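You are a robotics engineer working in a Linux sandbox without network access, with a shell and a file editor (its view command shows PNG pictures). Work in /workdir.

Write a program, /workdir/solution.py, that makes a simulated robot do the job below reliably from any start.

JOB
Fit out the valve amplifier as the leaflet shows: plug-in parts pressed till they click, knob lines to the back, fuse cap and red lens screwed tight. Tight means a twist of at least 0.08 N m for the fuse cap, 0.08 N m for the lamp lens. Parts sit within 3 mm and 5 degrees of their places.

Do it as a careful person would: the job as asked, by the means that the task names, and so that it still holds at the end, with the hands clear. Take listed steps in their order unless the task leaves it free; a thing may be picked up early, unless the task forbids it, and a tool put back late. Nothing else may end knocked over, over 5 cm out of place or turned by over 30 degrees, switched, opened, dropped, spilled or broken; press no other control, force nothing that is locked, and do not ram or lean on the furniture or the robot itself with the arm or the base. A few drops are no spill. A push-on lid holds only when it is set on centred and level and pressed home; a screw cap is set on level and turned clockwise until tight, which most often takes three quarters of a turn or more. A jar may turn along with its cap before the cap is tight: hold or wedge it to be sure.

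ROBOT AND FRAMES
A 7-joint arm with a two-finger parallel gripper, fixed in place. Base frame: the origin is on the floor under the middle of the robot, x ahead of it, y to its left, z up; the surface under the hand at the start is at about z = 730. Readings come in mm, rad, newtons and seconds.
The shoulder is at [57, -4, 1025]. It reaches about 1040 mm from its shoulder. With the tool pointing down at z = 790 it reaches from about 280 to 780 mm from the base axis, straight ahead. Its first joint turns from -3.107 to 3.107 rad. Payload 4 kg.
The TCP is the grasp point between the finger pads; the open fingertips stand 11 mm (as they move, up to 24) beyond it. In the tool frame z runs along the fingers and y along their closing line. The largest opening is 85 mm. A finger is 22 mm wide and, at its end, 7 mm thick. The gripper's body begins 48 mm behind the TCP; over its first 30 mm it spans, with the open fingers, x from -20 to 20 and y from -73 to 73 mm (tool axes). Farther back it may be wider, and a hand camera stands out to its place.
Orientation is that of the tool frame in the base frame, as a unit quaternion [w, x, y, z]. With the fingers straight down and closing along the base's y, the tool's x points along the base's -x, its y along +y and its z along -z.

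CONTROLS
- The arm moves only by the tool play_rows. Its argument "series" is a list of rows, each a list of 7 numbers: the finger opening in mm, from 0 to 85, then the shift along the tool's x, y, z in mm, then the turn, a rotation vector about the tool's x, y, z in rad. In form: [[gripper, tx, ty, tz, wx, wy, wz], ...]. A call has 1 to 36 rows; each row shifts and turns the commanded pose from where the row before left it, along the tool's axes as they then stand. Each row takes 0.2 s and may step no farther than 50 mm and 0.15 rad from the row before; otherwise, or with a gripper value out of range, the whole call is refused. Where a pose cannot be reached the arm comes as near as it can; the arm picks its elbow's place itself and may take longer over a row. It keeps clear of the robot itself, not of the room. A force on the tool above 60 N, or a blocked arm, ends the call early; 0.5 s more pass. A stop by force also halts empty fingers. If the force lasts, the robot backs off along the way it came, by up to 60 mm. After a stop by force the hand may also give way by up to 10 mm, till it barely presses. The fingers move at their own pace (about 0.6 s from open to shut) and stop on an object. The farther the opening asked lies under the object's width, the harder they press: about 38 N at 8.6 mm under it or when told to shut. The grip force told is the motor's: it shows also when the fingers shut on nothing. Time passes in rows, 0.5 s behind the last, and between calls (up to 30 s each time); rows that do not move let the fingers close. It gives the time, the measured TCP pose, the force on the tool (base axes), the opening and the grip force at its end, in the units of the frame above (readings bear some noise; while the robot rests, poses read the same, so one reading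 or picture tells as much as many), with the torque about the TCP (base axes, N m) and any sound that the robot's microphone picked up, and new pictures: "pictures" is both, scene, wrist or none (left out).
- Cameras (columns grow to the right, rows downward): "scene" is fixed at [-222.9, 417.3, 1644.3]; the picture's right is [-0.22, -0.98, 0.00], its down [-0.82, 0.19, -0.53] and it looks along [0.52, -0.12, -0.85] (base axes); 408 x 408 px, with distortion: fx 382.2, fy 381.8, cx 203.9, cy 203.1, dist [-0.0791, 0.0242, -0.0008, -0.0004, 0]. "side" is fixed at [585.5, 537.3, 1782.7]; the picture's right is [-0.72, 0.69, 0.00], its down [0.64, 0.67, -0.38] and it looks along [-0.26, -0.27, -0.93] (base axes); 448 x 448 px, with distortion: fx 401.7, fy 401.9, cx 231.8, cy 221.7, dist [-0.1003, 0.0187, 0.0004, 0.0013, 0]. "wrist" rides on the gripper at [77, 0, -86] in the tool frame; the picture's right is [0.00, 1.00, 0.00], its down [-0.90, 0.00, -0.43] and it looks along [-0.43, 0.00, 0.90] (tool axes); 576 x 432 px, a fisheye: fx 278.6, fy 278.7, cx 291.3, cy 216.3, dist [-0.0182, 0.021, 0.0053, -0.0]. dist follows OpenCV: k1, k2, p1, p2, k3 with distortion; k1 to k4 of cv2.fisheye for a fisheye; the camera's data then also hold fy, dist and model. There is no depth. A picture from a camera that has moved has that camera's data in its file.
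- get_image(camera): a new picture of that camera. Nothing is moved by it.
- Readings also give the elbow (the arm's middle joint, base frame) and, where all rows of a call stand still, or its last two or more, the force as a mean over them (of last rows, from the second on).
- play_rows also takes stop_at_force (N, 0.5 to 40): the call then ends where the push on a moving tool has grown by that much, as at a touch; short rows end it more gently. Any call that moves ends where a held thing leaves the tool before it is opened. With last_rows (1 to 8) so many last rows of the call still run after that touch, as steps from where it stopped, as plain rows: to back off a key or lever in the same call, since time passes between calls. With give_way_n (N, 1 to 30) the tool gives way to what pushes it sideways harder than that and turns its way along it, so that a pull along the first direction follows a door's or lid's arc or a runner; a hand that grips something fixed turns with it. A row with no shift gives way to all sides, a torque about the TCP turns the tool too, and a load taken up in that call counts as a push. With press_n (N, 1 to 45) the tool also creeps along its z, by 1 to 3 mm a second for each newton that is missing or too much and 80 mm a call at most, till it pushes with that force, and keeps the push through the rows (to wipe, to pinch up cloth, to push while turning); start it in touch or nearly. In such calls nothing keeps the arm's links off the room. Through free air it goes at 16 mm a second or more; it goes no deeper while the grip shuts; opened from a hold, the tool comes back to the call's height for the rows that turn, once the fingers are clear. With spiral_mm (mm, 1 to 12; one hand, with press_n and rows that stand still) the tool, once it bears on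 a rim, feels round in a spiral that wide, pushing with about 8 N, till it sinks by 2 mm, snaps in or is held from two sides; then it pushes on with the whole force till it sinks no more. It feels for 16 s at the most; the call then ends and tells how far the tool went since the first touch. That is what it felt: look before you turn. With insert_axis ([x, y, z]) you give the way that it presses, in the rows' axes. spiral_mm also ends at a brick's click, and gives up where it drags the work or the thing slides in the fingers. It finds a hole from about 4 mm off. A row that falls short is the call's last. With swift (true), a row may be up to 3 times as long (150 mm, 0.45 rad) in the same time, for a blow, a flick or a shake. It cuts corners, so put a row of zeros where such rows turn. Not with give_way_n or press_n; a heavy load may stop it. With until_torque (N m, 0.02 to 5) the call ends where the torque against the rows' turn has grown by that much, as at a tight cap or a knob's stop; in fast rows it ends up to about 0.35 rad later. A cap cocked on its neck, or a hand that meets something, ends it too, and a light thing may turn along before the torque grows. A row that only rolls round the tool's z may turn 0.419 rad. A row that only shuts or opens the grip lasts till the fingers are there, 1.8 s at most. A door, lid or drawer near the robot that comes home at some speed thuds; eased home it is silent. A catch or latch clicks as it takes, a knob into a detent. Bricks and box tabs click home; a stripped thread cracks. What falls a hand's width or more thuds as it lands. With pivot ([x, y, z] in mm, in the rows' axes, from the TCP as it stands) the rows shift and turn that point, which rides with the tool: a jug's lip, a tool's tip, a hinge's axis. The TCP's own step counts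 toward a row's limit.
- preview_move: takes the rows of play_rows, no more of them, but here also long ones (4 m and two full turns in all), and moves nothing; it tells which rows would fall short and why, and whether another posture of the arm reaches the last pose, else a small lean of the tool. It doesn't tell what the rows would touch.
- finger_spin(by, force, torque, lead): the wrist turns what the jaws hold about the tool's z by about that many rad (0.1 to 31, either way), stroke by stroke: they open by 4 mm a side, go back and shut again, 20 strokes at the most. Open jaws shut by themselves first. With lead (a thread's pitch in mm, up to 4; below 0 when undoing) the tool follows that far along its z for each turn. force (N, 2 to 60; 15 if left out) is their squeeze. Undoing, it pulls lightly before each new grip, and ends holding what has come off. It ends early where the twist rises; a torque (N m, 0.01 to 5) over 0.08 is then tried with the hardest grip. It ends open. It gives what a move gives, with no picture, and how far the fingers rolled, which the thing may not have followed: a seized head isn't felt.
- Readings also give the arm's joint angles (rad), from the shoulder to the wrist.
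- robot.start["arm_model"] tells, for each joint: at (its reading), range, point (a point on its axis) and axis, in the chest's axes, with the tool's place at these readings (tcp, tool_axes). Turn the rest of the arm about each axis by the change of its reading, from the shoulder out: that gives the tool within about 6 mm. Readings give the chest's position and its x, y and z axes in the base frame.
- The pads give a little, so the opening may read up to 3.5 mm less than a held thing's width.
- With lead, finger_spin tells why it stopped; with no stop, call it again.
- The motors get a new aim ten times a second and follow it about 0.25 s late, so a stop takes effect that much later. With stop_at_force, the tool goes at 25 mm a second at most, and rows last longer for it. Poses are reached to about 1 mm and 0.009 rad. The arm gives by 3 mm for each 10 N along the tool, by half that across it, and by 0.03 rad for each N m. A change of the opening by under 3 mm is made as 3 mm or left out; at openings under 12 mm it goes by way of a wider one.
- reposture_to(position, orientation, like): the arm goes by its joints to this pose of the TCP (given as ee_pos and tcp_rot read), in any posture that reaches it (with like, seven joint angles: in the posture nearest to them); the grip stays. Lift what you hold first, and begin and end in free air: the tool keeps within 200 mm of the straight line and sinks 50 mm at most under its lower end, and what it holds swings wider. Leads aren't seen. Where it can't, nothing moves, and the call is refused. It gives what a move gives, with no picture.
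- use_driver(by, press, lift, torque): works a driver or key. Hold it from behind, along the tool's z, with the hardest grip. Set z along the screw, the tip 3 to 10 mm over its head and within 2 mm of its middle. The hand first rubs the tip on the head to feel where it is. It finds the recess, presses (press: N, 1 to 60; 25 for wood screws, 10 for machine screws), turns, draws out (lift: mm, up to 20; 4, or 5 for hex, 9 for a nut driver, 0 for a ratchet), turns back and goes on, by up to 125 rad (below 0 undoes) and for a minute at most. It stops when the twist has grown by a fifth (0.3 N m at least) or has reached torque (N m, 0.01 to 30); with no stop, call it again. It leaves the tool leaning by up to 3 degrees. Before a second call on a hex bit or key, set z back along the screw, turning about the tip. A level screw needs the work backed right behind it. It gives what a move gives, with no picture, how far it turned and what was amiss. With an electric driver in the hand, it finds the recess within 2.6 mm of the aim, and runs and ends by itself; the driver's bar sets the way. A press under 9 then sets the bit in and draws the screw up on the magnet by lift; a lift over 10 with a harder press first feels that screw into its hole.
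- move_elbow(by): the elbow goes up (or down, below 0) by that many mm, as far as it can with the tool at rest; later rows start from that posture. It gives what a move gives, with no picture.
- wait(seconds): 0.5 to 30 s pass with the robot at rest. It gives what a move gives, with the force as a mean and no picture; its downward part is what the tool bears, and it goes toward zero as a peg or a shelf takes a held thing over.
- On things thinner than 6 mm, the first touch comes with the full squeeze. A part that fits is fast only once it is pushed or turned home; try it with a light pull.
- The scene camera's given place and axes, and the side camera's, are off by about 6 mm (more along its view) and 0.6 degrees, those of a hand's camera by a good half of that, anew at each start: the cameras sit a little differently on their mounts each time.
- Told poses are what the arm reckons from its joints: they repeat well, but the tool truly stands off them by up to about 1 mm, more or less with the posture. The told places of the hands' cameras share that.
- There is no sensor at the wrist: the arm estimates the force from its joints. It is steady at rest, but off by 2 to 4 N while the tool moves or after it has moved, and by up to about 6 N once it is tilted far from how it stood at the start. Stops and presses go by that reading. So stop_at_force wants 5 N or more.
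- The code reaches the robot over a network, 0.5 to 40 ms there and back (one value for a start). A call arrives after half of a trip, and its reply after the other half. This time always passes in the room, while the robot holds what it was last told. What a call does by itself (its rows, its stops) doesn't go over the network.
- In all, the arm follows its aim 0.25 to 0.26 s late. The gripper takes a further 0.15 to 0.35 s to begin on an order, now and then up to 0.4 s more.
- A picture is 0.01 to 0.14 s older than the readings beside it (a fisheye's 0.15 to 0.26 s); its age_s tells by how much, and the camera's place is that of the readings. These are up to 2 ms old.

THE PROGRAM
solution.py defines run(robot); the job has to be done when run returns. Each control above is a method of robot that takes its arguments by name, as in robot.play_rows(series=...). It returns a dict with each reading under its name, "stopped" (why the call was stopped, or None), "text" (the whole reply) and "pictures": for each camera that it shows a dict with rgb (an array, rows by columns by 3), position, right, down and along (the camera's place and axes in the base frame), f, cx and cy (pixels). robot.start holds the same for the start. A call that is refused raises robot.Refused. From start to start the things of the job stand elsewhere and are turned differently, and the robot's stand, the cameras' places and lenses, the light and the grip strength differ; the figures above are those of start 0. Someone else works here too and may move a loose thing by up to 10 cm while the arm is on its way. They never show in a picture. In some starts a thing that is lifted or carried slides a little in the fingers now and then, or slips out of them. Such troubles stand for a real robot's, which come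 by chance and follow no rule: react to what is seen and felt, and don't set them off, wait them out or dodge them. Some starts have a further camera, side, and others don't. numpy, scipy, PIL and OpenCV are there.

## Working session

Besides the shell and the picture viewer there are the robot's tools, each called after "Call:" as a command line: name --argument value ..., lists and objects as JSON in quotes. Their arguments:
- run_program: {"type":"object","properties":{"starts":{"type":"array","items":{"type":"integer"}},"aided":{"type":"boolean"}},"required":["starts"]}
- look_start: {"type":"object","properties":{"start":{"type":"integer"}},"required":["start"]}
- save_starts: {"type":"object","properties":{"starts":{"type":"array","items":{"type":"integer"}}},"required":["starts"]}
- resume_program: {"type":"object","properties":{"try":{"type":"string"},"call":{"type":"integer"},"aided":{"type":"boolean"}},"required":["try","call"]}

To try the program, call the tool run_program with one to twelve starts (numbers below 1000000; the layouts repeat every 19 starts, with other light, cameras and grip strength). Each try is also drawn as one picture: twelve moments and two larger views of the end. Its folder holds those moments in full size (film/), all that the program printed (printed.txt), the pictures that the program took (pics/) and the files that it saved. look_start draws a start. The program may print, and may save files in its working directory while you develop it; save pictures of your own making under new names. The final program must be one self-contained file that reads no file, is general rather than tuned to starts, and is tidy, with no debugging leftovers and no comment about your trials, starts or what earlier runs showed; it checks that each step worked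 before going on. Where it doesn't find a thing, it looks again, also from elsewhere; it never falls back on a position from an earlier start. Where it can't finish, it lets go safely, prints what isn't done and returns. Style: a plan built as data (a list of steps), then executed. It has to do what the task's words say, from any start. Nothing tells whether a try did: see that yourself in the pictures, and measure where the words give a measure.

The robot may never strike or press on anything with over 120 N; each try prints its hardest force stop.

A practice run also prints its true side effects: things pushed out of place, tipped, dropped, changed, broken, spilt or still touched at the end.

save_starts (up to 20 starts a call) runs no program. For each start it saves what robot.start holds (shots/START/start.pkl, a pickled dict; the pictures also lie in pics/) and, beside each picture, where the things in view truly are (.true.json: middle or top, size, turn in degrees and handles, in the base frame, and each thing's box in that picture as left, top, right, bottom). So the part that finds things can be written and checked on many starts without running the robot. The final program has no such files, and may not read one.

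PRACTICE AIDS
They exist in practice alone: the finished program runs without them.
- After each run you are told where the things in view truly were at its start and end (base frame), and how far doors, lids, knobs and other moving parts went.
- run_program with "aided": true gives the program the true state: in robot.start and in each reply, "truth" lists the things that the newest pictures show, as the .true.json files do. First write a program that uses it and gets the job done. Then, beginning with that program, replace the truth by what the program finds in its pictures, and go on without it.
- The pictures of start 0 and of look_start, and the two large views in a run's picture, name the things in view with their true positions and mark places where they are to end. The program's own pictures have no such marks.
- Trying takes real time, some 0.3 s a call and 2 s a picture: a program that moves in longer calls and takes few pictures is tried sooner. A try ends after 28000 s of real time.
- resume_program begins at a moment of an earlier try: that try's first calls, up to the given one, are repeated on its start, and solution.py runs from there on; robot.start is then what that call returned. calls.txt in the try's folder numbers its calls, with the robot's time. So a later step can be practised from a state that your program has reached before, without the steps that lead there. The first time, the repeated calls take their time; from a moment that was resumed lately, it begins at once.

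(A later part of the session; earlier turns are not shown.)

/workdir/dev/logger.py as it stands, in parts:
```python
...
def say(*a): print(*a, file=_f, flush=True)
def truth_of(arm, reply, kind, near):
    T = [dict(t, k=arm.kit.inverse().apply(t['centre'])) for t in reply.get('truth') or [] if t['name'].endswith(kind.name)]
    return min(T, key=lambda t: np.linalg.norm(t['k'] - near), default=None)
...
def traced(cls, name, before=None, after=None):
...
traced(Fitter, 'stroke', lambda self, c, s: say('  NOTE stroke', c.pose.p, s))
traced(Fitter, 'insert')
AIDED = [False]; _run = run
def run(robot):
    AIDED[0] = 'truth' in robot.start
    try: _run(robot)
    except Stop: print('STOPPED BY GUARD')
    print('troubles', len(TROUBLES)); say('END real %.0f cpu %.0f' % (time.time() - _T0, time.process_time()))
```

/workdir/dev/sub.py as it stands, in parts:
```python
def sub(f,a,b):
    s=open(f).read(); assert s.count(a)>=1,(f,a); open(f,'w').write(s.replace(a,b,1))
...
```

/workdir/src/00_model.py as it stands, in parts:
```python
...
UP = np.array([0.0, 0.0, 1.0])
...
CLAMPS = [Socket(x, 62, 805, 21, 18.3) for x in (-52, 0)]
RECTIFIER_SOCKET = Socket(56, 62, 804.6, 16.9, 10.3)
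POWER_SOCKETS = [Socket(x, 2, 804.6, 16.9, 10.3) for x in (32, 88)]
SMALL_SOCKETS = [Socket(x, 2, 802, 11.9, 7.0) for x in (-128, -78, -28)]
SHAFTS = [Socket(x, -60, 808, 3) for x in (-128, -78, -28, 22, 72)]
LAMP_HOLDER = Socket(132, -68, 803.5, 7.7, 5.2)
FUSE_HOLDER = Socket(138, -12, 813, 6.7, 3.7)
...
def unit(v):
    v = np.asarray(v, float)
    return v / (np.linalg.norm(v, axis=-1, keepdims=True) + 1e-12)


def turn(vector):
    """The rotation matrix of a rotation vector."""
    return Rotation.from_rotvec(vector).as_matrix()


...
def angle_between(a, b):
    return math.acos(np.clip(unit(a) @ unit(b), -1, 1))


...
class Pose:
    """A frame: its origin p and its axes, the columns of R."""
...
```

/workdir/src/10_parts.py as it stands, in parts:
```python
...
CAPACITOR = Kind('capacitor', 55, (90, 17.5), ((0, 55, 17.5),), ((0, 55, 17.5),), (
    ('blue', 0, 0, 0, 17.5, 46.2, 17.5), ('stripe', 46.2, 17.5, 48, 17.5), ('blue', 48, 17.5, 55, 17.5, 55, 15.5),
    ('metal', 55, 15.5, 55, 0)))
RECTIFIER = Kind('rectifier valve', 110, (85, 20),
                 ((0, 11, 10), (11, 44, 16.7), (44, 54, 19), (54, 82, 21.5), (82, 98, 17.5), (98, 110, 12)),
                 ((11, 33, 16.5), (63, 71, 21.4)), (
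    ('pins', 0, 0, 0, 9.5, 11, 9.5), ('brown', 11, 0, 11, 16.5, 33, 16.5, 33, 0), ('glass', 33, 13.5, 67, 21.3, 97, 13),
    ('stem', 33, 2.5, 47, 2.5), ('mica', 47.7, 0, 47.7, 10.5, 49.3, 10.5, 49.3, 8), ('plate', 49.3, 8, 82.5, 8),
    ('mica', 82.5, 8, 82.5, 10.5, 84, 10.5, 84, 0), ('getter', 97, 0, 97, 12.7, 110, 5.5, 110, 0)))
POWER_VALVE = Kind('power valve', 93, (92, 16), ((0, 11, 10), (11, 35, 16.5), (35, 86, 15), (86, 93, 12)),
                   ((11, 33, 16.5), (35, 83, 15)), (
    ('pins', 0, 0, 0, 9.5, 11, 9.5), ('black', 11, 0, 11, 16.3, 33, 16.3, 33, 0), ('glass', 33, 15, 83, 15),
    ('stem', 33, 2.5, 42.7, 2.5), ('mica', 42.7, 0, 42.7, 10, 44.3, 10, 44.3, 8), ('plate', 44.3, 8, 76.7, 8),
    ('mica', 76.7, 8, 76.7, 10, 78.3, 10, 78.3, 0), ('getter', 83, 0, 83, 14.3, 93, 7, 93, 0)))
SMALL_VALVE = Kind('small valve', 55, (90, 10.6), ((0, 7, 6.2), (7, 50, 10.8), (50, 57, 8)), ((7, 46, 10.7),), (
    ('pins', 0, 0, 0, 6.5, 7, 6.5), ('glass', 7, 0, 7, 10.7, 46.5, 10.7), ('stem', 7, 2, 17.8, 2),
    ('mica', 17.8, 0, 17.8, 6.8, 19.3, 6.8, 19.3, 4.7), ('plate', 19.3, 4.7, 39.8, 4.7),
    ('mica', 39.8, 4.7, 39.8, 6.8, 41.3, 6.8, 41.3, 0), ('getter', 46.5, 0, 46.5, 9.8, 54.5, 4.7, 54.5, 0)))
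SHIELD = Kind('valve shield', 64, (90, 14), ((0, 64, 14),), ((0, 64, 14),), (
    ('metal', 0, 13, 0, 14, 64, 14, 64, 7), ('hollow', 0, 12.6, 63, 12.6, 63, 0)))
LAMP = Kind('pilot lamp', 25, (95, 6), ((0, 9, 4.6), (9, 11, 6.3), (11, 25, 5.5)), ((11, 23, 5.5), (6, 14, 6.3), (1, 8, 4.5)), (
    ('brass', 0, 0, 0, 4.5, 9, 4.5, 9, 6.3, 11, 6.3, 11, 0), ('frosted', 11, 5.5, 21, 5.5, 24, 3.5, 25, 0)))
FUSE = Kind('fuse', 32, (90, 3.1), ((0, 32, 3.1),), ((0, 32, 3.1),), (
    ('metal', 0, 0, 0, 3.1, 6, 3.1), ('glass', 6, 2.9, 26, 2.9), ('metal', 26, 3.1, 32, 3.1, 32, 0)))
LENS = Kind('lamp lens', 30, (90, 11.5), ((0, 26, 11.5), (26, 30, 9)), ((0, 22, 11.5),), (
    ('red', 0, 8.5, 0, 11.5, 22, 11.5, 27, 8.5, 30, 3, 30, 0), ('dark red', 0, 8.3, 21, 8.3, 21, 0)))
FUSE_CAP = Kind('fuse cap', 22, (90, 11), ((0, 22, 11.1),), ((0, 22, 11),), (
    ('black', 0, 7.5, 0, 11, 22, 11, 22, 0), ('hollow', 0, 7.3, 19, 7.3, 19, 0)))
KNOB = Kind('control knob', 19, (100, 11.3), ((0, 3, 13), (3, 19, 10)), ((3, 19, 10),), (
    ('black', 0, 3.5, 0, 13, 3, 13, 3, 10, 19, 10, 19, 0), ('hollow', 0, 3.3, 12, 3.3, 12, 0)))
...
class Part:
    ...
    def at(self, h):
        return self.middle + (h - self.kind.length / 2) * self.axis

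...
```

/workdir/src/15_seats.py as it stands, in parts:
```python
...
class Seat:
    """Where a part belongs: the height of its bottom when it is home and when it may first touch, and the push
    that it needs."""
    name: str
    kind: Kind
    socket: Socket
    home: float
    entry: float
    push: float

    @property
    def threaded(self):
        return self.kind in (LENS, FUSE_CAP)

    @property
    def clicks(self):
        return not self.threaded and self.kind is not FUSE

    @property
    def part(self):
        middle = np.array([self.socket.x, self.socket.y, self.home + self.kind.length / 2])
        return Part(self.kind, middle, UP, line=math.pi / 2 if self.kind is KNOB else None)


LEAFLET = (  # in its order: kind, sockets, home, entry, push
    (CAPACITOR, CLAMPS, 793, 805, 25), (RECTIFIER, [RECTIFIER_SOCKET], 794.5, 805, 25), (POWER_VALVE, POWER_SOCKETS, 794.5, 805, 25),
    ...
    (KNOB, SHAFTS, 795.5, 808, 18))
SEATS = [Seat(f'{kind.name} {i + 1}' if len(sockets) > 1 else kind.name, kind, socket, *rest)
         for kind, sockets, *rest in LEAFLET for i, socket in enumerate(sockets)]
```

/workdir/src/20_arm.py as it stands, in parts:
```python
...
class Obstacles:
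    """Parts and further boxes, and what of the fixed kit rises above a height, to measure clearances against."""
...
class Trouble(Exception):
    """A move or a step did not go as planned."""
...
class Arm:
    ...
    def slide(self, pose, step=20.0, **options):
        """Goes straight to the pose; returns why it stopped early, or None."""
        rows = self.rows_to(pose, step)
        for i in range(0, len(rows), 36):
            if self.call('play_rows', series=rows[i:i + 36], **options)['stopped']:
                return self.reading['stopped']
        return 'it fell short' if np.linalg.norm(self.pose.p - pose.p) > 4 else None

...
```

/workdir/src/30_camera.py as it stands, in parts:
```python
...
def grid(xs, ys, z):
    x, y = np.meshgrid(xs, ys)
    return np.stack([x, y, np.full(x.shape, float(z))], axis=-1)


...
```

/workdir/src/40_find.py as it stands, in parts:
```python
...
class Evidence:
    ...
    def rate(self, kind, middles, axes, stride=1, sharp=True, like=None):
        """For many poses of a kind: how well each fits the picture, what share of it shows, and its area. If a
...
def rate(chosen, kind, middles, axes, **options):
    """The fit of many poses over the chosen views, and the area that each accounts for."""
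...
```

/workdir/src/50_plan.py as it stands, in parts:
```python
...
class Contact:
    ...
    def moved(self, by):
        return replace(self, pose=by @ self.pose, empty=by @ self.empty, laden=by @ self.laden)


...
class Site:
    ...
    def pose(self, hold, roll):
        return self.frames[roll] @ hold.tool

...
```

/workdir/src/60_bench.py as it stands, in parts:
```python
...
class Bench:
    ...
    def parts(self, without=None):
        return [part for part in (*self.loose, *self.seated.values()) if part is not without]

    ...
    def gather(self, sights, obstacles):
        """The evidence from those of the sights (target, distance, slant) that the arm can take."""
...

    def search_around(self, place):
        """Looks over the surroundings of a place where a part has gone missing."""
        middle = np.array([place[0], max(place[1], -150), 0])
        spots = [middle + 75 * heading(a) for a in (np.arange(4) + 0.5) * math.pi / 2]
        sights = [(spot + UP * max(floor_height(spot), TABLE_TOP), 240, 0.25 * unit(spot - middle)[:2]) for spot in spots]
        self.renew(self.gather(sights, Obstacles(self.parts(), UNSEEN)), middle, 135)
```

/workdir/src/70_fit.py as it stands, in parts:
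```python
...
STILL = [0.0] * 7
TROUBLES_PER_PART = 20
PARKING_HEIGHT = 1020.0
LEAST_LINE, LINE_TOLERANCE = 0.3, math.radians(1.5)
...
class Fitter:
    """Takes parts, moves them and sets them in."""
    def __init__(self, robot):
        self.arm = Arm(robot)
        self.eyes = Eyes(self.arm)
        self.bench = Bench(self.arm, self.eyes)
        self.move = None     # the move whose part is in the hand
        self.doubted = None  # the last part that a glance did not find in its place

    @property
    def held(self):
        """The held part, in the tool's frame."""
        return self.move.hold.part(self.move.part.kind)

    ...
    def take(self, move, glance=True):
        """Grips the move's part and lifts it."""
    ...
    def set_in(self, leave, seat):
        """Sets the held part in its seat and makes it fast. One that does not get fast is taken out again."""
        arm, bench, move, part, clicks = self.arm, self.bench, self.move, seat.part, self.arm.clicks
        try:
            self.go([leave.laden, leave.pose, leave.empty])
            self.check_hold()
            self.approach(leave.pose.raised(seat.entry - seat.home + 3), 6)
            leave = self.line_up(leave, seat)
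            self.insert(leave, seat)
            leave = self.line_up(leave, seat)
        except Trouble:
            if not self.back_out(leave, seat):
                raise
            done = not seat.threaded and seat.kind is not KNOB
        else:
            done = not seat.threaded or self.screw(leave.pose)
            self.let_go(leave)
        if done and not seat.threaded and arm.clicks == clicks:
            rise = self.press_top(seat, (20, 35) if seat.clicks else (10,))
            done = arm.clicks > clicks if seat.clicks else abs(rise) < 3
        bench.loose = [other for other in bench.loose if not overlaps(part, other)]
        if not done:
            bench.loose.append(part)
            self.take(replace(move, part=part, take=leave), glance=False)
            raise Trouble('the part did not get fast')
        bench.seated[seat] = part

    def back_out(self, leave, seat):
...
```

```bash
cd /workdir && export OMP_NUM_THREADS=1 && cp -r src data/src_bak6 && cat dev/sub.py && python - <<'E'
exec(open('dev/sub.py').read())
s=open('src/15_seats.py').read()
s=s.replace('''    """Where a part belongs: the height of its bottom when it is home and when it may first touch, and the push
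    that it needs."""''','''    """Where a part belongs: the height of its bottom when it is home and when it may first touch, the push that
    it needs, and by how many degrees it may be seen to lean, if its socket lets it."""''')
s=s.replace('''    push: float

''','''    push: float
    lean: float = None

''')
a=s.index('LEAFLET = ('); b=s.index('SEATS = [')
s=s[:a]+'''LEAFLET = (  # in its order: kind, sockets, home, entry, push, lean
    (CAPACITOR, CLAMPS, 793, 805, 25, 4.0),
    (RECTIFIER, [RECTIFIER_SOCKET], 794.5, 805, 25, 2.4),
    (POWER_VALVE, POWER_SOCKETS, 794.5, 805, 25, 2.8),
    (SMALL_VALVE, SMALL_SOCKETS, 795, 802, 18, 5.0),
    (SHIELD, SMALL_SOCKETS, 794, 852, 18),
    (LAMP, [LAMP_HOLDER], 794.5, 803.5, 7),
    (FUSE, [FUSE_HOLDER], 793, 813, 7),
    (LENS, [LAMP_HOLDER], 798, 820, 6),
    (FUSE_CAP, [FUSE_HOLDER], 807, 826, 6),
    (KNOB, SHAFTS, 795.5, 808, 18))
'''+s[b:]
open('src/15_seats.py','w').write(s)
s=open('src/60_bench.py').read()
s=s.replace('''    def search_around(self, place):''','''    def lean(self, part):
        """By how many degrees a part leans that should stand upright on its bottom."""
        aside = 0.3 * unit(np.cross(part.middle - self.arm.shoulder, UP)[:2])
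        sights = [(part.at(0.8 * part.kind.length), 170, side * aside + [0, -0.15]) for side in (1, -1)]
        chosen = [(evidence, 1.0) for evidence in self.gather(sights, Obstacles([*self.parts(), part]))]
        steps = np.radians(np.arange(-12, 12.1, 0.5))
        axes = unit(grid(steps, steps, 1).reshape(-1, 3))
        fit, _ = rate(chosen, part.kind, part.at(0) + axes * part.kind.length / 2, axes, like=part)
        return math.degrees(angle_between(axes[fit.argmax()], UP))

    def search_around(self, place):''')
open('src/60_bench.py','w').write(s)
s=open('src/70_fit.py').read()
s=s.replace('TROUBLES_PER_PART = 20\n','TROUBLES_PER_PART, RESEATINGS = 20, 3\n')
s=s.replace('''        self.doubted = None  # the last part that a glance did not find in its place
''','''        self.doubted = None  # the last part that a glance did not find in its place
        self.leanings = collections.Counter()  # how often a part has leant in each seat
''')
s=s.replace('''        """Sets the held part in its seat and makes it fast. One that does not get fast is taken out again."""''','''        """Sets the held part in its seat and makes it fast. One that does not get fast, or leans, is taken out again."""''')
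s=s.replace('''        if not done:
            bench.loose.append(part)
            self.take(replace(move, part=part, take=leave), glance=False)
            raise Trouble('the part did not get fast')
        bench.seated[seat] = part
''','''        if not done or self.needs_reseating(seat):
            bench.loose.append(part)
            self.take(replace(move, part=part, take=leave), glance=False)
            raise Trouble('the part does not sit properly')
        bench.seated[seat] = part

    def needs_reseating(self, seat):
        """Looks whether the part in this seat leans too far. After several such times it is left as it is."""
        with contextlib.suppress(Trouble):
            if seat.lean and self.bench.lean(seat.part) > seat.lean:
                self.leanings[seat] += 1
                if self.leanings[seat] <= RESEATINGS:
                    return True
                print(f'Not quite done: {seat.name} leans.')
        return False
''')
open('src/70_fit.py','w').write(s)
s=open('dev/logger.py').read()
s=s.replace("traced(Fitter, 'insert')\n","""traced(Fitter, 'insert')
def a_lean(self, r, part):
    t = truth_of(self.arm, CUR['reply'], part.kind, part.middle)
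    say('  NOTE lean %.1f true' % r, t and (t['k'] - part.middle, t['tilt']))
traced(Bench, 'lean', None, a_lean)
""")
open('dev/logger.py','w').write(s)
open('dev/inject3.py','w').write('''

# ---- development: sets parts in with a tilted hand the first time
DONE = set()
_insert = Fitter.insert
def insert(self, leave, seat):
    if seat not in DONE and seat.lean:
        DONE.add(seat); arm = self.arm; a = math.radians(np.random.default_rng(int(abs(arm.kit.p[0] * 1000 + arm.kit.p[1] * 77)) + len(DONE)).choice([-11, -7, 0, 7, 11]))
        c = self.held.moved(arm.pose).at(12); spin = turn(arm.pose.R[:, 1] * a)
        say('  NOTE tilt %.0f' % math.degrees(a)); arm.slide(Pose(c - spin @ c, spin) @ arm.pose, stop_at_force=10)
        leave = replace(leave, pose=Pose(c - spin @ c, spin) @ leave.pose)
    return _insert(self, leave, seat)
Fitter.insert = insert
''')
E
dev/build.sh dev/logger.py dev/inject3.py; cat dev/summ.py dev/final.py
```

```text
def sub(f,a,b):
    s=open(f).read(); assert s.count(a)>=1,(f,a); open(f,'w').write(s.replace(a,b,1))
def between(f,a,b,new):
    s=open(f).read(); i=s.index(a); j=s.index(b,i) if b else len(s); open(f,'w').write(s[:i]+new+s[j:])
import sys,glob,re
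for d in sorted(glob.glob('/workdir/runs/%s_start*'%sys.argv[1]),key=lambda d:int(d.split('start')[1])):
    if sys.argv[2:] and d.split('start')[1] not in sys.argv[2:]: continue
    if not glob.glob(d+'/log.txt'): continue
    L=open(d+'/log.txt').read().split('\n'); seat='';out=[]
    for l in L:
        if l.startswith('=='): seat=l[3:l.index(' real')].replace('control ','').replace('valve ','').replace(' valve','')
        elif 'TROUBLE' in l: out.append('%s: %s'%(seat,l.split(' ',5)[5][:75]))
        elif any(k in l for k in ('FREE','PRESS_TOP False','SCREW False','NOTE')): out.append('%s: %s'%(seat,l.strip()[:60]))
        elif l.startswith('  PRESS_TOP') and abs(float(l.split()[1]))>2: out.append('%s: %s'%(seat,l.strip()))
        elif l.startswith('  HOLD'):
            m=re.search(r'\[(.*?)\] tilt (\S+) / (\S+)',l); v=[float(x) for x in m[1].replace(","," ").split()]
            if 3.5<max(map(abs,v))<25 or (max(map(abs,v))<25 and abs(float(m[2])-float(m[3]))>4): out.append('%s: HOLD %s t%s/%s'%(seat,v,m[2],m[3]))
        elif l.startswith('  SEATED') and 'array' in l:
            m=re.search(r'\[(.*?)\]\), (\S+), (\S+)\)',l); v=[float(x) for x in m[1].replace(","," ").split()]
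            if 2.5<max(map(abs,v))<25 or (max(map(abs,v))<25 and float(m[2])>3): out.append('%s: SEATED %s t%s'%(seat,v,m[2]))
        elif 'heard' in l and l.startswith('    ') and 'TEXT' not in l and re.search('thud|pop|crack|crash|clink|break',l): out.append('%s: %s'%(seat,l[l.index('heard'):][:40]))
        elif l.startswith('END'): out.append(l)
    print(d.split('/')[-1],'|',' | '.join(out))
"""Last known truth of each seat in aided runs."""
exec(open('/workdir/dev/lib.py').read())
for d in sorted(glob.glob('/workdir/runs/%s_start*'%sys.argv[1]),key=lambda d:int(d.split('start')[1])):
    if not os.path.exists(d+'/pics.pkl'): continue
    R=records(d.split('/')[-1]); last={}; hist=collections.defaultdict(list)
    for r in R:
        kit=Pose(*r['kit']); ky=math.degrees(math.atan2(kit.R[1,0],kit.R[0,0]))
        for t in r['truth'] or []:
            k=kit.inverse().apply(t['centre'])
            for s in SEATS:
                if t['name'].endswith(s.kind.name) and np.linalg.norm(k-s.part.middle)<8:
                    last[s.name]=(k-s.part.middle,t['tilt'],t['yaw']-ky); hist[s.name].append(t['tilt'])
    print(d.split('/')[-1],len(last),' | '.join('%s %s t%s%s (max %s)'%(n,e.round(1),t,' y%.0f'%y if 'knob' in n else '',max(hist[n])) for n,(e,t,y) in last.items() if t>1 or max(hist[n])>2 or np.abs(e).max()>1.7 or ('knob' in n and abs(y)>2)))
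```

Call:
run_program --starts '[2001,2012,2013,2014]' --aided true

```text
start 2001: the program ran to its end; ended at 2331 s after 1155 calls; force stops 1, the hardest at 60 N; side effects: none; picture: runs/032_start2001/film.png
truly, at the start (base frame, mm): fuse middle [174.0, 450.0, 758.0], turned -45.0 degrees; small valve middle [271.0, 358.0, 752.0], turned 127.0 degrees; valve shield middle [657.0, 207.0, 756.0], turned 139.0 degrees; small valve middle [321.0, 269.0, 752.0], turned 153.0 degrees; valve shield middle [709.0, 138.0, 756.0], turned 148.0 degrees; small valve middle [367.0, 282.0, 752.0], turned 52.0 degrees; valve shield middle [611.0, -46.0, 756.0], turned -174.0 degrees; power valve middle [425.0, 598.0, 758.0], turned 22.0 degrees; power valve middle [378.0, 648.0, 758.0], turned -18.0 degrees; rectifier valve middle [346.0, 570.0, 799.0], turned -45.0 degrees; smoothing capacitor middle [783.0, 190.0, 760.0], turned -139.0 degrees; smoothing capacitor middle [793.0, 77.0, 759.0], turned -143.0 degrees; pilot lamp middle [216.0, 346.0, 748.0], turned 161.0 degrees; fuse cap middle [726.0, 22.0, 753.0], turned 90.0 degrees; lamp lens middle [649.0, -15.0, 757.0], turned -45.0 degrees; control knob middle [570.0, 64.0, 751.0], turned -20.0 degrees
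truly, at the end (base frame, mm): small valve middle [452.0, 378.0, 823.0], turned -89.0 degrees; valve shield middle [452.0, 378.0, 826.0], turned 123.0 degrees; small valve middle [487.0, 343.0, 823.0], turned -135.0 degrees; valve shield middle [416.0, 414.0, 826.0], turned 171.0 degrees; small valve middle [417.0, 414.0, 826.0], turned 141.0 degrees; valve shield middle [487.0, 343.0, 826.0], turned -145.0 degrees; power valve middle [569.0, 261.0, 841.0], turned 170.0 degrees; power valve middle [530.0, 302.0, 841.0], turned -176.0 degrees; rectifier valve middle [589.0, 326.0, 850.0], turned -55.0 degrees; smoothing capacitor middle [513.0, 403.0, 821.0], turned -104.0 degrees; smoothing capacitor middle [549.0, 366.0, 820.0], turned 19.0 degrees; fuse cap middle [595.0, 216.0, 818.0], turned 106.0 degrees; lamp lens middle [551.0, 181.0, 813.0], turned -43.0 degrees; control knob middle [408.0, 335.0, 805.0], turned -45.0 degrees; control knob middle [373.0, 370.0, 805.0], turned -45.0 degrees; control knob middle [479.0, 264.0, 805.0], turned -45.0 degrees
troubles 7

start 2012: the program ran to its end; ended at 2703 s after 1275 calls; force stops 0; side effects: none; picture: runs/032_start2012/film.png
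truly, at the start (base frame, mm): fuse middle [210.0, 415.0, 758.0], turned -45.0 degrees; small valve middle [335.0, 217.0, 752.0], turned 132.0 degrees; valve shield middle [747.0, 228.0, 756.0], turned -167.0 degrees; small valve middle [207.0, 591.0, 741.0], turned 121.0 degrees; valve shield middle [473.0, 124.0, 756.0], turned -103.0 degrees; small valve middle [360.0, 461.0, 770.0], turned -103.0 degrees; valve shield middle [760.0, 37.0, 756.0], turned 156.0 degrees; power valve middle [301.0, 513.0, 790.0], turned -45.0 degrees; power valve middle [312.0, 689.0, 746.0], turned -68.0 degrees; rectifier valve middle [415.0, 610.0, 764.0], turned 56.0 degrees; smoothing capacitor middle [725.0, 176.0, 760.0], turned -135.0 degrees; smoothing capacitor middle [840.0, 70.0, 759.0], turned 65.0 degrees; pilot lamp middle [199.0, 315.0, 736.0], turned 63.0 degrees; fuse cap middle [732.0, -4.0, 753.0], turned -45.0 degrees; lamp lens middle [684.0, -51.0, 757.0], turned -45.0 degrees; control knob middle [605.0, 28.0, 751.0], turned -20.0 degrees
truly, at the end (base frame, mm): small valve middle [452.0, 378.0, 823.0], turned 165.0 degrees; valve shield middle [523.0, 308.0, 826.0], turned -146.0 degrees; valve shield middle [452.0, 378.0, 826.0], turned 156.0 degrees; small valve middle [523.0, 308.0, 823.0], turned 135.0 degrees; valve shield middle [487.0, 343.0, 826.0], turned -135.0 degrees; power valve middle [605.0, 226.0, 840.0], turned -132.0 degrees; power valve middle [565.0, 266.0, 841.0], turned -48.0 degrees; rectifier valve middle [625.0, 291.0, 849.0], turned -121.0 degrees; smoothing capacitor middle [548.0, 367.0, 821.0], turned -69.0 degrees; smoothing capacitor middle [585.0, 330.0, 820.0], turned -84.0 degrees; pilot lamp middle [586.0, 145.0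, 808.0], turned 149.0 degrees; fuse cap middle [630.0, 180.0, 818.0], turned -28.0 degrees; lamp lens middle [586.0, 145.0, 813.0], turned -45.0 degrees; control knob middle [479.0, 264.0, 805.0], turned -44.0 degrees; control knob middle [514.0, 229.0, 805.0], turned -45.0 degrees; control knob middle [444.0, 299.0, 805.0], turned -45.0 degrees
troubles 11

start 2013: the program ran to its end; ended at 369 s after 169 calls; force stops 0; side effects: none; picture: runs/032_start2013/film.png
truly, at the start (base frame, mm): fuse middle [68.0, 486.0, 758.0], turned -45.0 degrees; small valve middle [332.0, 653.0, 752.0], turned -158.0 degrees; valve shield middle [559.0, 191.0, 774.0], turned -45.0 degrees; small valve middle [216.0, 360.0, 752.0], turned 112.0 degrees; valve shield middle [597.0, 152.0, 774.0], turned -45.0 degrees; small valve middle [228.0, 700.0, 754.0], turned -22.0 degrees; valve shield middle [473.0, 15.0, 756.0], turned -162.0 degrees; power valve middle [82.0, 670.0, 746.0], turned -30.0 degrees; power valve middle [159.0, 584.0, 790.0], turned -70.0 degrees; rectifier valve middle [240.0, 605.0, 799.0], turned -45.0 degrees; smoothing capacitor middle [601.0, 228.0, 760.0], turned 66.0 degrees; smoothing capacitor middle [767.0, 204.0, 759.0], turned -135.0 degrees; pilot lamp middle [281.0, 290.0, 748.0], turned -146.0 degrees; fuse cap middle [632.0, 60.0, 753.0], turned -50.0 degrees; lamp lens middle [543.0, 20.0, 757.0], turned -45.0 degrees; control knob middle [464.0, 99.0, 751.0], turned -20.0 degrees
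truly, at the end (base frame, mm): small valve middle [332.0, 653.0, 752.0], turned -157.0 degrees; valve shield middle [559.0, 191.0, 774.0], turned -45.0 degrees; small valve middle [216.0, 360.0, 752.0], turned 112.0 degrees; valve shield middle [597.0, 152.0, 774.0], turned -45.0 degrees; small valve middle [228.0, 700.0, 754.0], turned -23.0 degrees; valve shield middle [473.0, 15.0, 756.0], turned -162.0 degrees; power valve middle [82.0, 670.0, 746.0], turned -30.0 degrees; power valve middle [159.0, 584.0, 790.0], turned -70.0 degrees; rectifier valve middle [334.0, 595.0, 762.0], turned 53.0 degrees; smoothing capacitor middle [443.0, 401.0, 821.0], turned -97.0 degrees; smoothing capacitor middle [406.0, 438.0, 821.0], turned -26.0 degrees; pilot lamp middle [281.0, 290.0, 748.0], turned -146.0 degrees; fuse cap middle [632.0, 60.0, 753.0], turned -50.0 degrees; lamp lens middle [543.0, 20.0, 757.0], turned -45.0 degrees; control knob middle [464.0, 99.0, 751.0], turned -20.0 degrees; control knob middle [518.0, 51.0, 751.0], turned -142.0 degrees
Stopped at fitting rectifier valve: the part does not go in. Not done: fitting rectifier valve, fitting power valve 1, fitting power valve 2, fitting small valve 1, fitting small valve 2, fitting small valve 3, fitting valve shield 1, fitting valve shield 2, fitting valve shield 3, fitting pilot lamp, fitting fuse, fitting lamp lens, fitting fuse cap, fitting control knob 1, fitting control knob 2, fitting control knob 3, fitting control knob 4, fitting control knob 5.
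troubles 2

start 2014: the program ran to its end; ended at 2247 s after 1044 calls; force stops 1, the hardest at 60 N; side effects: none; picture: runs/032_start2014/film.png
truly, at the start (base frame, mm): small valve middle [222.0, 307.0, 752.0], turned 103.0 degrees; valve shield middle [614.0, 277.0, 756.0], turned -85.0 degrees; small valve middle [126.0, 329.0, 749.0], turned -78.0 degrees; valve shield middle [334.0, 190.0, 756.0], turned 142.0 degrees; small valve middle [189.0, 400.0, 752.0], turned -46.0 degrees; valve shield middle [439.0, 35.0, 756.0], turned 133.0 degrees; power valve middle [334.0, 640.0, 758.0], turned -61.0 degrees; power valve middle [274.0, 491.0, 758.0], turned 109.0 degrees; rectifier valve middle [266.0, 678.0, 762.0], turned 27.0 degrees; smoothing capacitor middle [650.0, 220.0, 760.0], turned -116.0 degrees; smoothing capacitor middle [748.0, 135.0, 747.0], turned -142.0 degrees; pilot lamp middle [136.0, 377.0, 748.0], turned 11.0 degrees; fuse cap middle [590.0, 67.0, 753.0], turned -45.0 degrees; lamp lens middle [593.0, -67.0, 742.0], turned 31.0 degrees; control knob middle [464.0, 99.0, 751.0], turned -20.0 degrees; control knob middle [503.0, 60.0, 751.0], turned -85.0 degrees
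truly, at the end (base frame, mm): fuse middle [68.0, 486.0, 758.0], turned -45.0 degrees; small valve middle [222.0, 307.0, 752.0], turned 103.0 degrees; valve shield middle [614.0, 277.0, 756.0], turned -85.0 degrees; small valve middle [126.0, 329.0, 749.0], turned -78.0 degrees; valve shield middle [334.0, 190.0, 756.0], turned 142.0 degrees; small valve middle [189.0, 400.0, 752.0], turned -46.0 degrees; valve shield middle [439.0, 35.0, 756.0], turned 133.0 degrees; power valve middle [423.0, 336.0, 841.0], turned -63.0 degrees; power valve middle [454.0, 310.0, 848.0], turned -60.0 degrees; rectifier valve middle [483.0, 362.0, 849.0], turned 90.0 degrees; smoothing capacitor middle [443.0, 401.0, 821.0], turned -92.0 degrees; smoothing capacitor middle [406.0, 438.0, 820.0], turned -101.0 degrees; pilot lamp middle [136.0, 377.0, 748.0], turned 11.0 degrees; fuse cap middle [590.0, 67.0, 753.0], turned -45.0 degrees; lamp lens middle [593.0, -67.0, 742.0], turned 31.0 degrees; control knob middle [464.0, 99.0, 751.0], turned -20.0 degrees
Stopped at fitting power valve 2: no such part was seen. Not done: fitting power valve 2, fitting small valve 1, fitting small valve 2, fitting small valve 3, fitting valve shield 1, fitting valve shield 2, fitting valve shield 3, fitting pilot lamp, fitting fuse, fitting lamp lens, fitting fuse cap, fitting control knob 1, fitting control knob 2, fitting control knob 3, fitting control knob 4, fitting control knob 5.
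troubles 24
```

```bash
cd /workdir && export OMP_NUM_THREADS=1 && python dev/summ.py 032 | sed 's/array//g' | cut -c1-2600; python dev/final.py 032
```

```text
032_start2001 | capacitor 1: NOTE tilt 7 | capacitor 1: NOTE lean 1.1 true (([-1.3,  0.2,  0.9]), 0) | capacitor 2: NOTE tilt -11 | capacitor 2: the part does not go in | capacitor 2: NOTE back_out False | capacitor 2: NOTE lean 0.7 true (([-1. ,  0.1,  0.9]), 0) | rectifier: NOTE tilt 7 | rectifier: HOLD [3.8, 0.2, 1.3] t1/5.5 | rectifier: NOTE lean 1.1 true (([-1.2, -0.8,  0.9]), 1) | power 1: NOTE tilt 11 | power 1: NOTE lean 1.6 true (([-2.1,  2. ,  0.4]), 2) | power 2: NOTE tilt -11 | power 2: PRESS_TOP 2.3 (20, 35) | power 2: HOLD [-4.0, 1.1, -6.9] t8/0.1 | power 2: the part does not sit properly | power 2: NOTE lean 0.5 true (([-1.5,  0.4,  0.4]), 0) | small 1: NOTE tilt -11 | small 1: NOTE lean 3.2 true (([0.9, 1. , 0.9]), 3) | small 2: NOTE tilt -7 | small 2: NOTE lean 5.8 true (([ 1.8, -0.5,  0.9]), 7) | small 2: heard: pop | small 2: HOLD [0.9, 0.6, -2.0] t7/0.3 | small 2: the part does not sit properly | small 2: NOTE lean 2.0 true (([-0.3,  0.2,  0.9]), 2) | small 3: NOTE tilt 7 | small 3: NOTE lean 4.6 true (([-1.5,  2.2,  0.9]), 4) | small 3: SEATED [-1.5, 2.2, 0.9] t4 | shield 1: HOLD [-5.4, -0.1, 10.5] t24/0.2 | shield 1: HOLD [-6.7, 0.0, 10.6] t16/4.8 | shield 1: HOLD [-7.0, -0.3, 10.1] t17/5.8 | shield 1: HOLD [-3.2, 0.5, 1.0] t6/0.2 | shield 1: the part does not sit properly | shield 1: NOTE back_out False | shield 1: there is no free way | shield 2: the part seems to have been moved | pilot lamp: NOTE back_out False | pilot lamp: the arm stopped on its way: the held thing left the tool; the commanded pos | END real 1239 cpu 108
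032_start2012 | capacitor 1: NOTE tilt -7 | capacitor 1: PRESS_TOP 5.8 (20, 35) | capacitor 1: HOLD [-0.4, 0.1, -5.1] t6/0.2 | capacitor 1: the part does not sit properly | capacitor 1: HOLD [-4.0, 0.5, 1.4] t90/90.0 | capacitor 1: HOLD [-4.1, 0.2, 1.6] t1/0.2 | capacitor 1: HOLD [-3.1, 0.1, 0.3] t0/4.1 | capacitor 1: NOTE lean 1.1 true (([ 0.4, -0.3,  0.7]), 1) | capacitor 2: NOTE tilt 0 | capacitor 2: NOTE lean 0.0 true (([ 0.7, -0.4,  0.7]), 0) | rectifier: NOTE tilt -11 | rectifier: HOLD [-0.5, 0.1, -2.9] t17/1.9 | rectifier: HOLD [-0.2, -0.2, -4.6] t23/0.0 | rectifier: PRESS_TOP -4.8 (20, 35) | rectifier: the fingers did not get hold of the part | rectifier: the part is no longer where it was | rectifier: FREE rectifier valve [ 41.1 117.4 762. ] az -173 tilt 85.0 s | rectifier: NOTE stroke [ 68.9 115.7 800.3] [-2.6 21.8  0. ] | rectifier: the hand cannot get at the part | rectifier: FREE rectifier valve [ 41.3 120.4 762. ] az -177 tilt 85.0 s | rectifier: NOTE stroke [ 77.4 123.3 802. ] [  0.7 -14.   -0. ] | rectifier: the hand cannot get at the part | rectifier: FREE rectifier valve [ 41.  116.7 762. ] az -178 tilt 85.0 s | rectifier: that place is not free | rectifier: FREE rectifier valve [ 42.  115.8 762. ] az -177 tilt 85.0 s | rectifier: NOTE stroke [-31.  115.8 779.2] [102.   0.  -0.] | rectifier: the hand cannot get at the part | rectifier: FREE rectifier valve [136.7 119.3 762. ] az -175 tilt 85.0 s | rectifier: the hand cannot get at the part | rectifier: FREE rectifier valve [135.8 118.9 762. ] az -174 tilt 85.0 s | rectifier: NOTE stroke [ 62.8 118.9 779.2] [32.  0. -0.] | rectifier: the hand cannot get at the part | rectifier: the part seems to have been moved | rectifier: HOLD [-2.7, -0.4, 1.6] t0/4.8 | rectifier: NOTE lean 1.4 true (([-0.1, -0.5, -0.3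]), 0) | power 1: NOTE tilt -7 | power 1: NOTE lean 1.0 true (([-0.3,  0.1,  0.2]), 1) | power 2: NOTE tilt 11 | power 2: the part does not go in | power 2: NOTE back_out False | power 2: NOTE lean 0.5 true (([0.3, 0. , 0.2]), 0) | small 1: NOTE tilt 0 | small 1: NOTE lean 1.6 true (([-0.1, -0.9,  0.7]), 2) | small 2: NOTE tilt -7 | small 2: NOTE lean 3.2 true (([ 1.5, -1.8,  0.7]), 4) | small 2: SEATED [1.5, -1.8, 0.7] t4 | small 3: NOTE tilt 0 | small 3: NOTE lean 4.0 true (([1.7, 0.2, 0.7]), 3) | END real 1473 cpu 284
032_start2013 | capacitor 1: NOTE tilt 0 | capacitor 1: NOTE lean 1.5 true (([-0.5,  0.5,  0.4]), 0) | capacitor 2: NOTE tilt 7 | capacitor 2: NOTE lean 1.6 true (([-0.9, -0.4,  0.4]), 0) | rectifier: NOTE tilt 11 | rectifier: HOLD [-1.7, -0.0, -0.6] t8/12.7 | rectifier: the part does not go in | rectifier: NOTE back_out False | rectifier: that place is not free | END real 210 cpu 43
032_start2014 | capacitor 1: NOTE tilt 0 | capacitor 1: NOTE lean 2.1 true (([-0.2, -0.5,  0.3]), 0) | capacitor 2: NOTE tilt 7 | capacitor 2: NOTE lean 1.0 true (([ 0.1, -0.4,  0.3]), 1) | rectifier: NOTE tilt -11 | rectifier: HOLD [-1.2, 0.1, -5.1] t19/12.7 | rectifier: PRESS_TOP -4.5 (20, 35) | rectifier: heard: thud | rectifier: the fingers did not get hold of the part | rectifier: the part is no longer where it was | rectifier: FREE rectifier valve [ 23.9 115.1 762. ] az 6 tilt 85.0 sc 0 | rectifier: NOTE stroke [ 96.9 115.1 779.2] [-172.   -0.   -0.] | rectifier: the hand cannot get at the part | rectifier: HOLD [2.3, -1.1, 3.1] t0/7.3 | rectifier: NOTE lean 1.8 true (([-0. ,  0.4, -0.7]), 0) | power 1: NOTE tilt 11 | power 1: PRESS_TOP 2.3 (20, 35) | power 1: HOLD [-8.1, 1.0, 0.6] t8/0.3 | power 1: the part does not sit properly | power 1: NOTE lean 0.5 true (([-0. ,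 -0.5, -0.2]), 1) | power 2: FREE power valve [-183.4    5.7  758. ] az 79 tilt 92.0 sc 1 | power 2: NOTE stroke [-183.4  -58.8  775.2] [ 0. 82.  0.] | power 2: the hand cannot get at the part | power 2: NOTE tilt 7 | power 2: HOLD [-2.1, -0.0, -7.2] t13/2.0 | power 2: HOLD [-2.6, 0.8, -7.6] t13/2.7 | power 2: PRESS_TOP -5.2 (20, 35) | power 2: the fingers did not get hold of the part | power 2: the part is no longer where it was | power 2: the part is no longer where it was | power 2: no such part was seen | power 2: no such part was seen | power 2: the part is no longer where it was | power 2: no such part was seen | power 2: no such part was seen | power 2: no such part was seen | power 2: the part is no longer where it was | power 2: the part is no longer where it was | power 2: no such part was seen | power 2: no such part was seen | power 2: no such part was seen | power 2: the part is no longer where it was | power 2: no such part was seen | power 2: no such part was seen | power 2: no such part was seen | power 2: no such part was seen | END real 1275 cpu 429
032_start2001 18 rectifier valve [-0.4 -0.1  0.9] t1 (max 7) | power valve 1 [-1.4  1.3  0.4] t1 (max 4) | small valve 1 [-0.5  1.   3.9] t1 (max 15) | small valve 2 [-0.3  0.2  0.9] t1 (max 7) | small valve 3 [-0.8  0.   0.9] t1 (max 5)
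032_start2012 18 capacitor 1 [ 0.4 -0.3  0.7] t0 (max 5) | power valve 2 [ 0.3  0.  -0.8] t0 (max 8) | small valve 2 [ 0.1 -0.3  0.7] t1 (max 5) | small valve 3 [0.3 0.3 0.7] t0 (max 3) | pilot lamp [-0.1 -0.8  1.2] t0 (max 3)
032_start2013 2 
032_start2014 4 capacitor 2 [ 0.1 -0.4  0.3] t1 (max 9)
```

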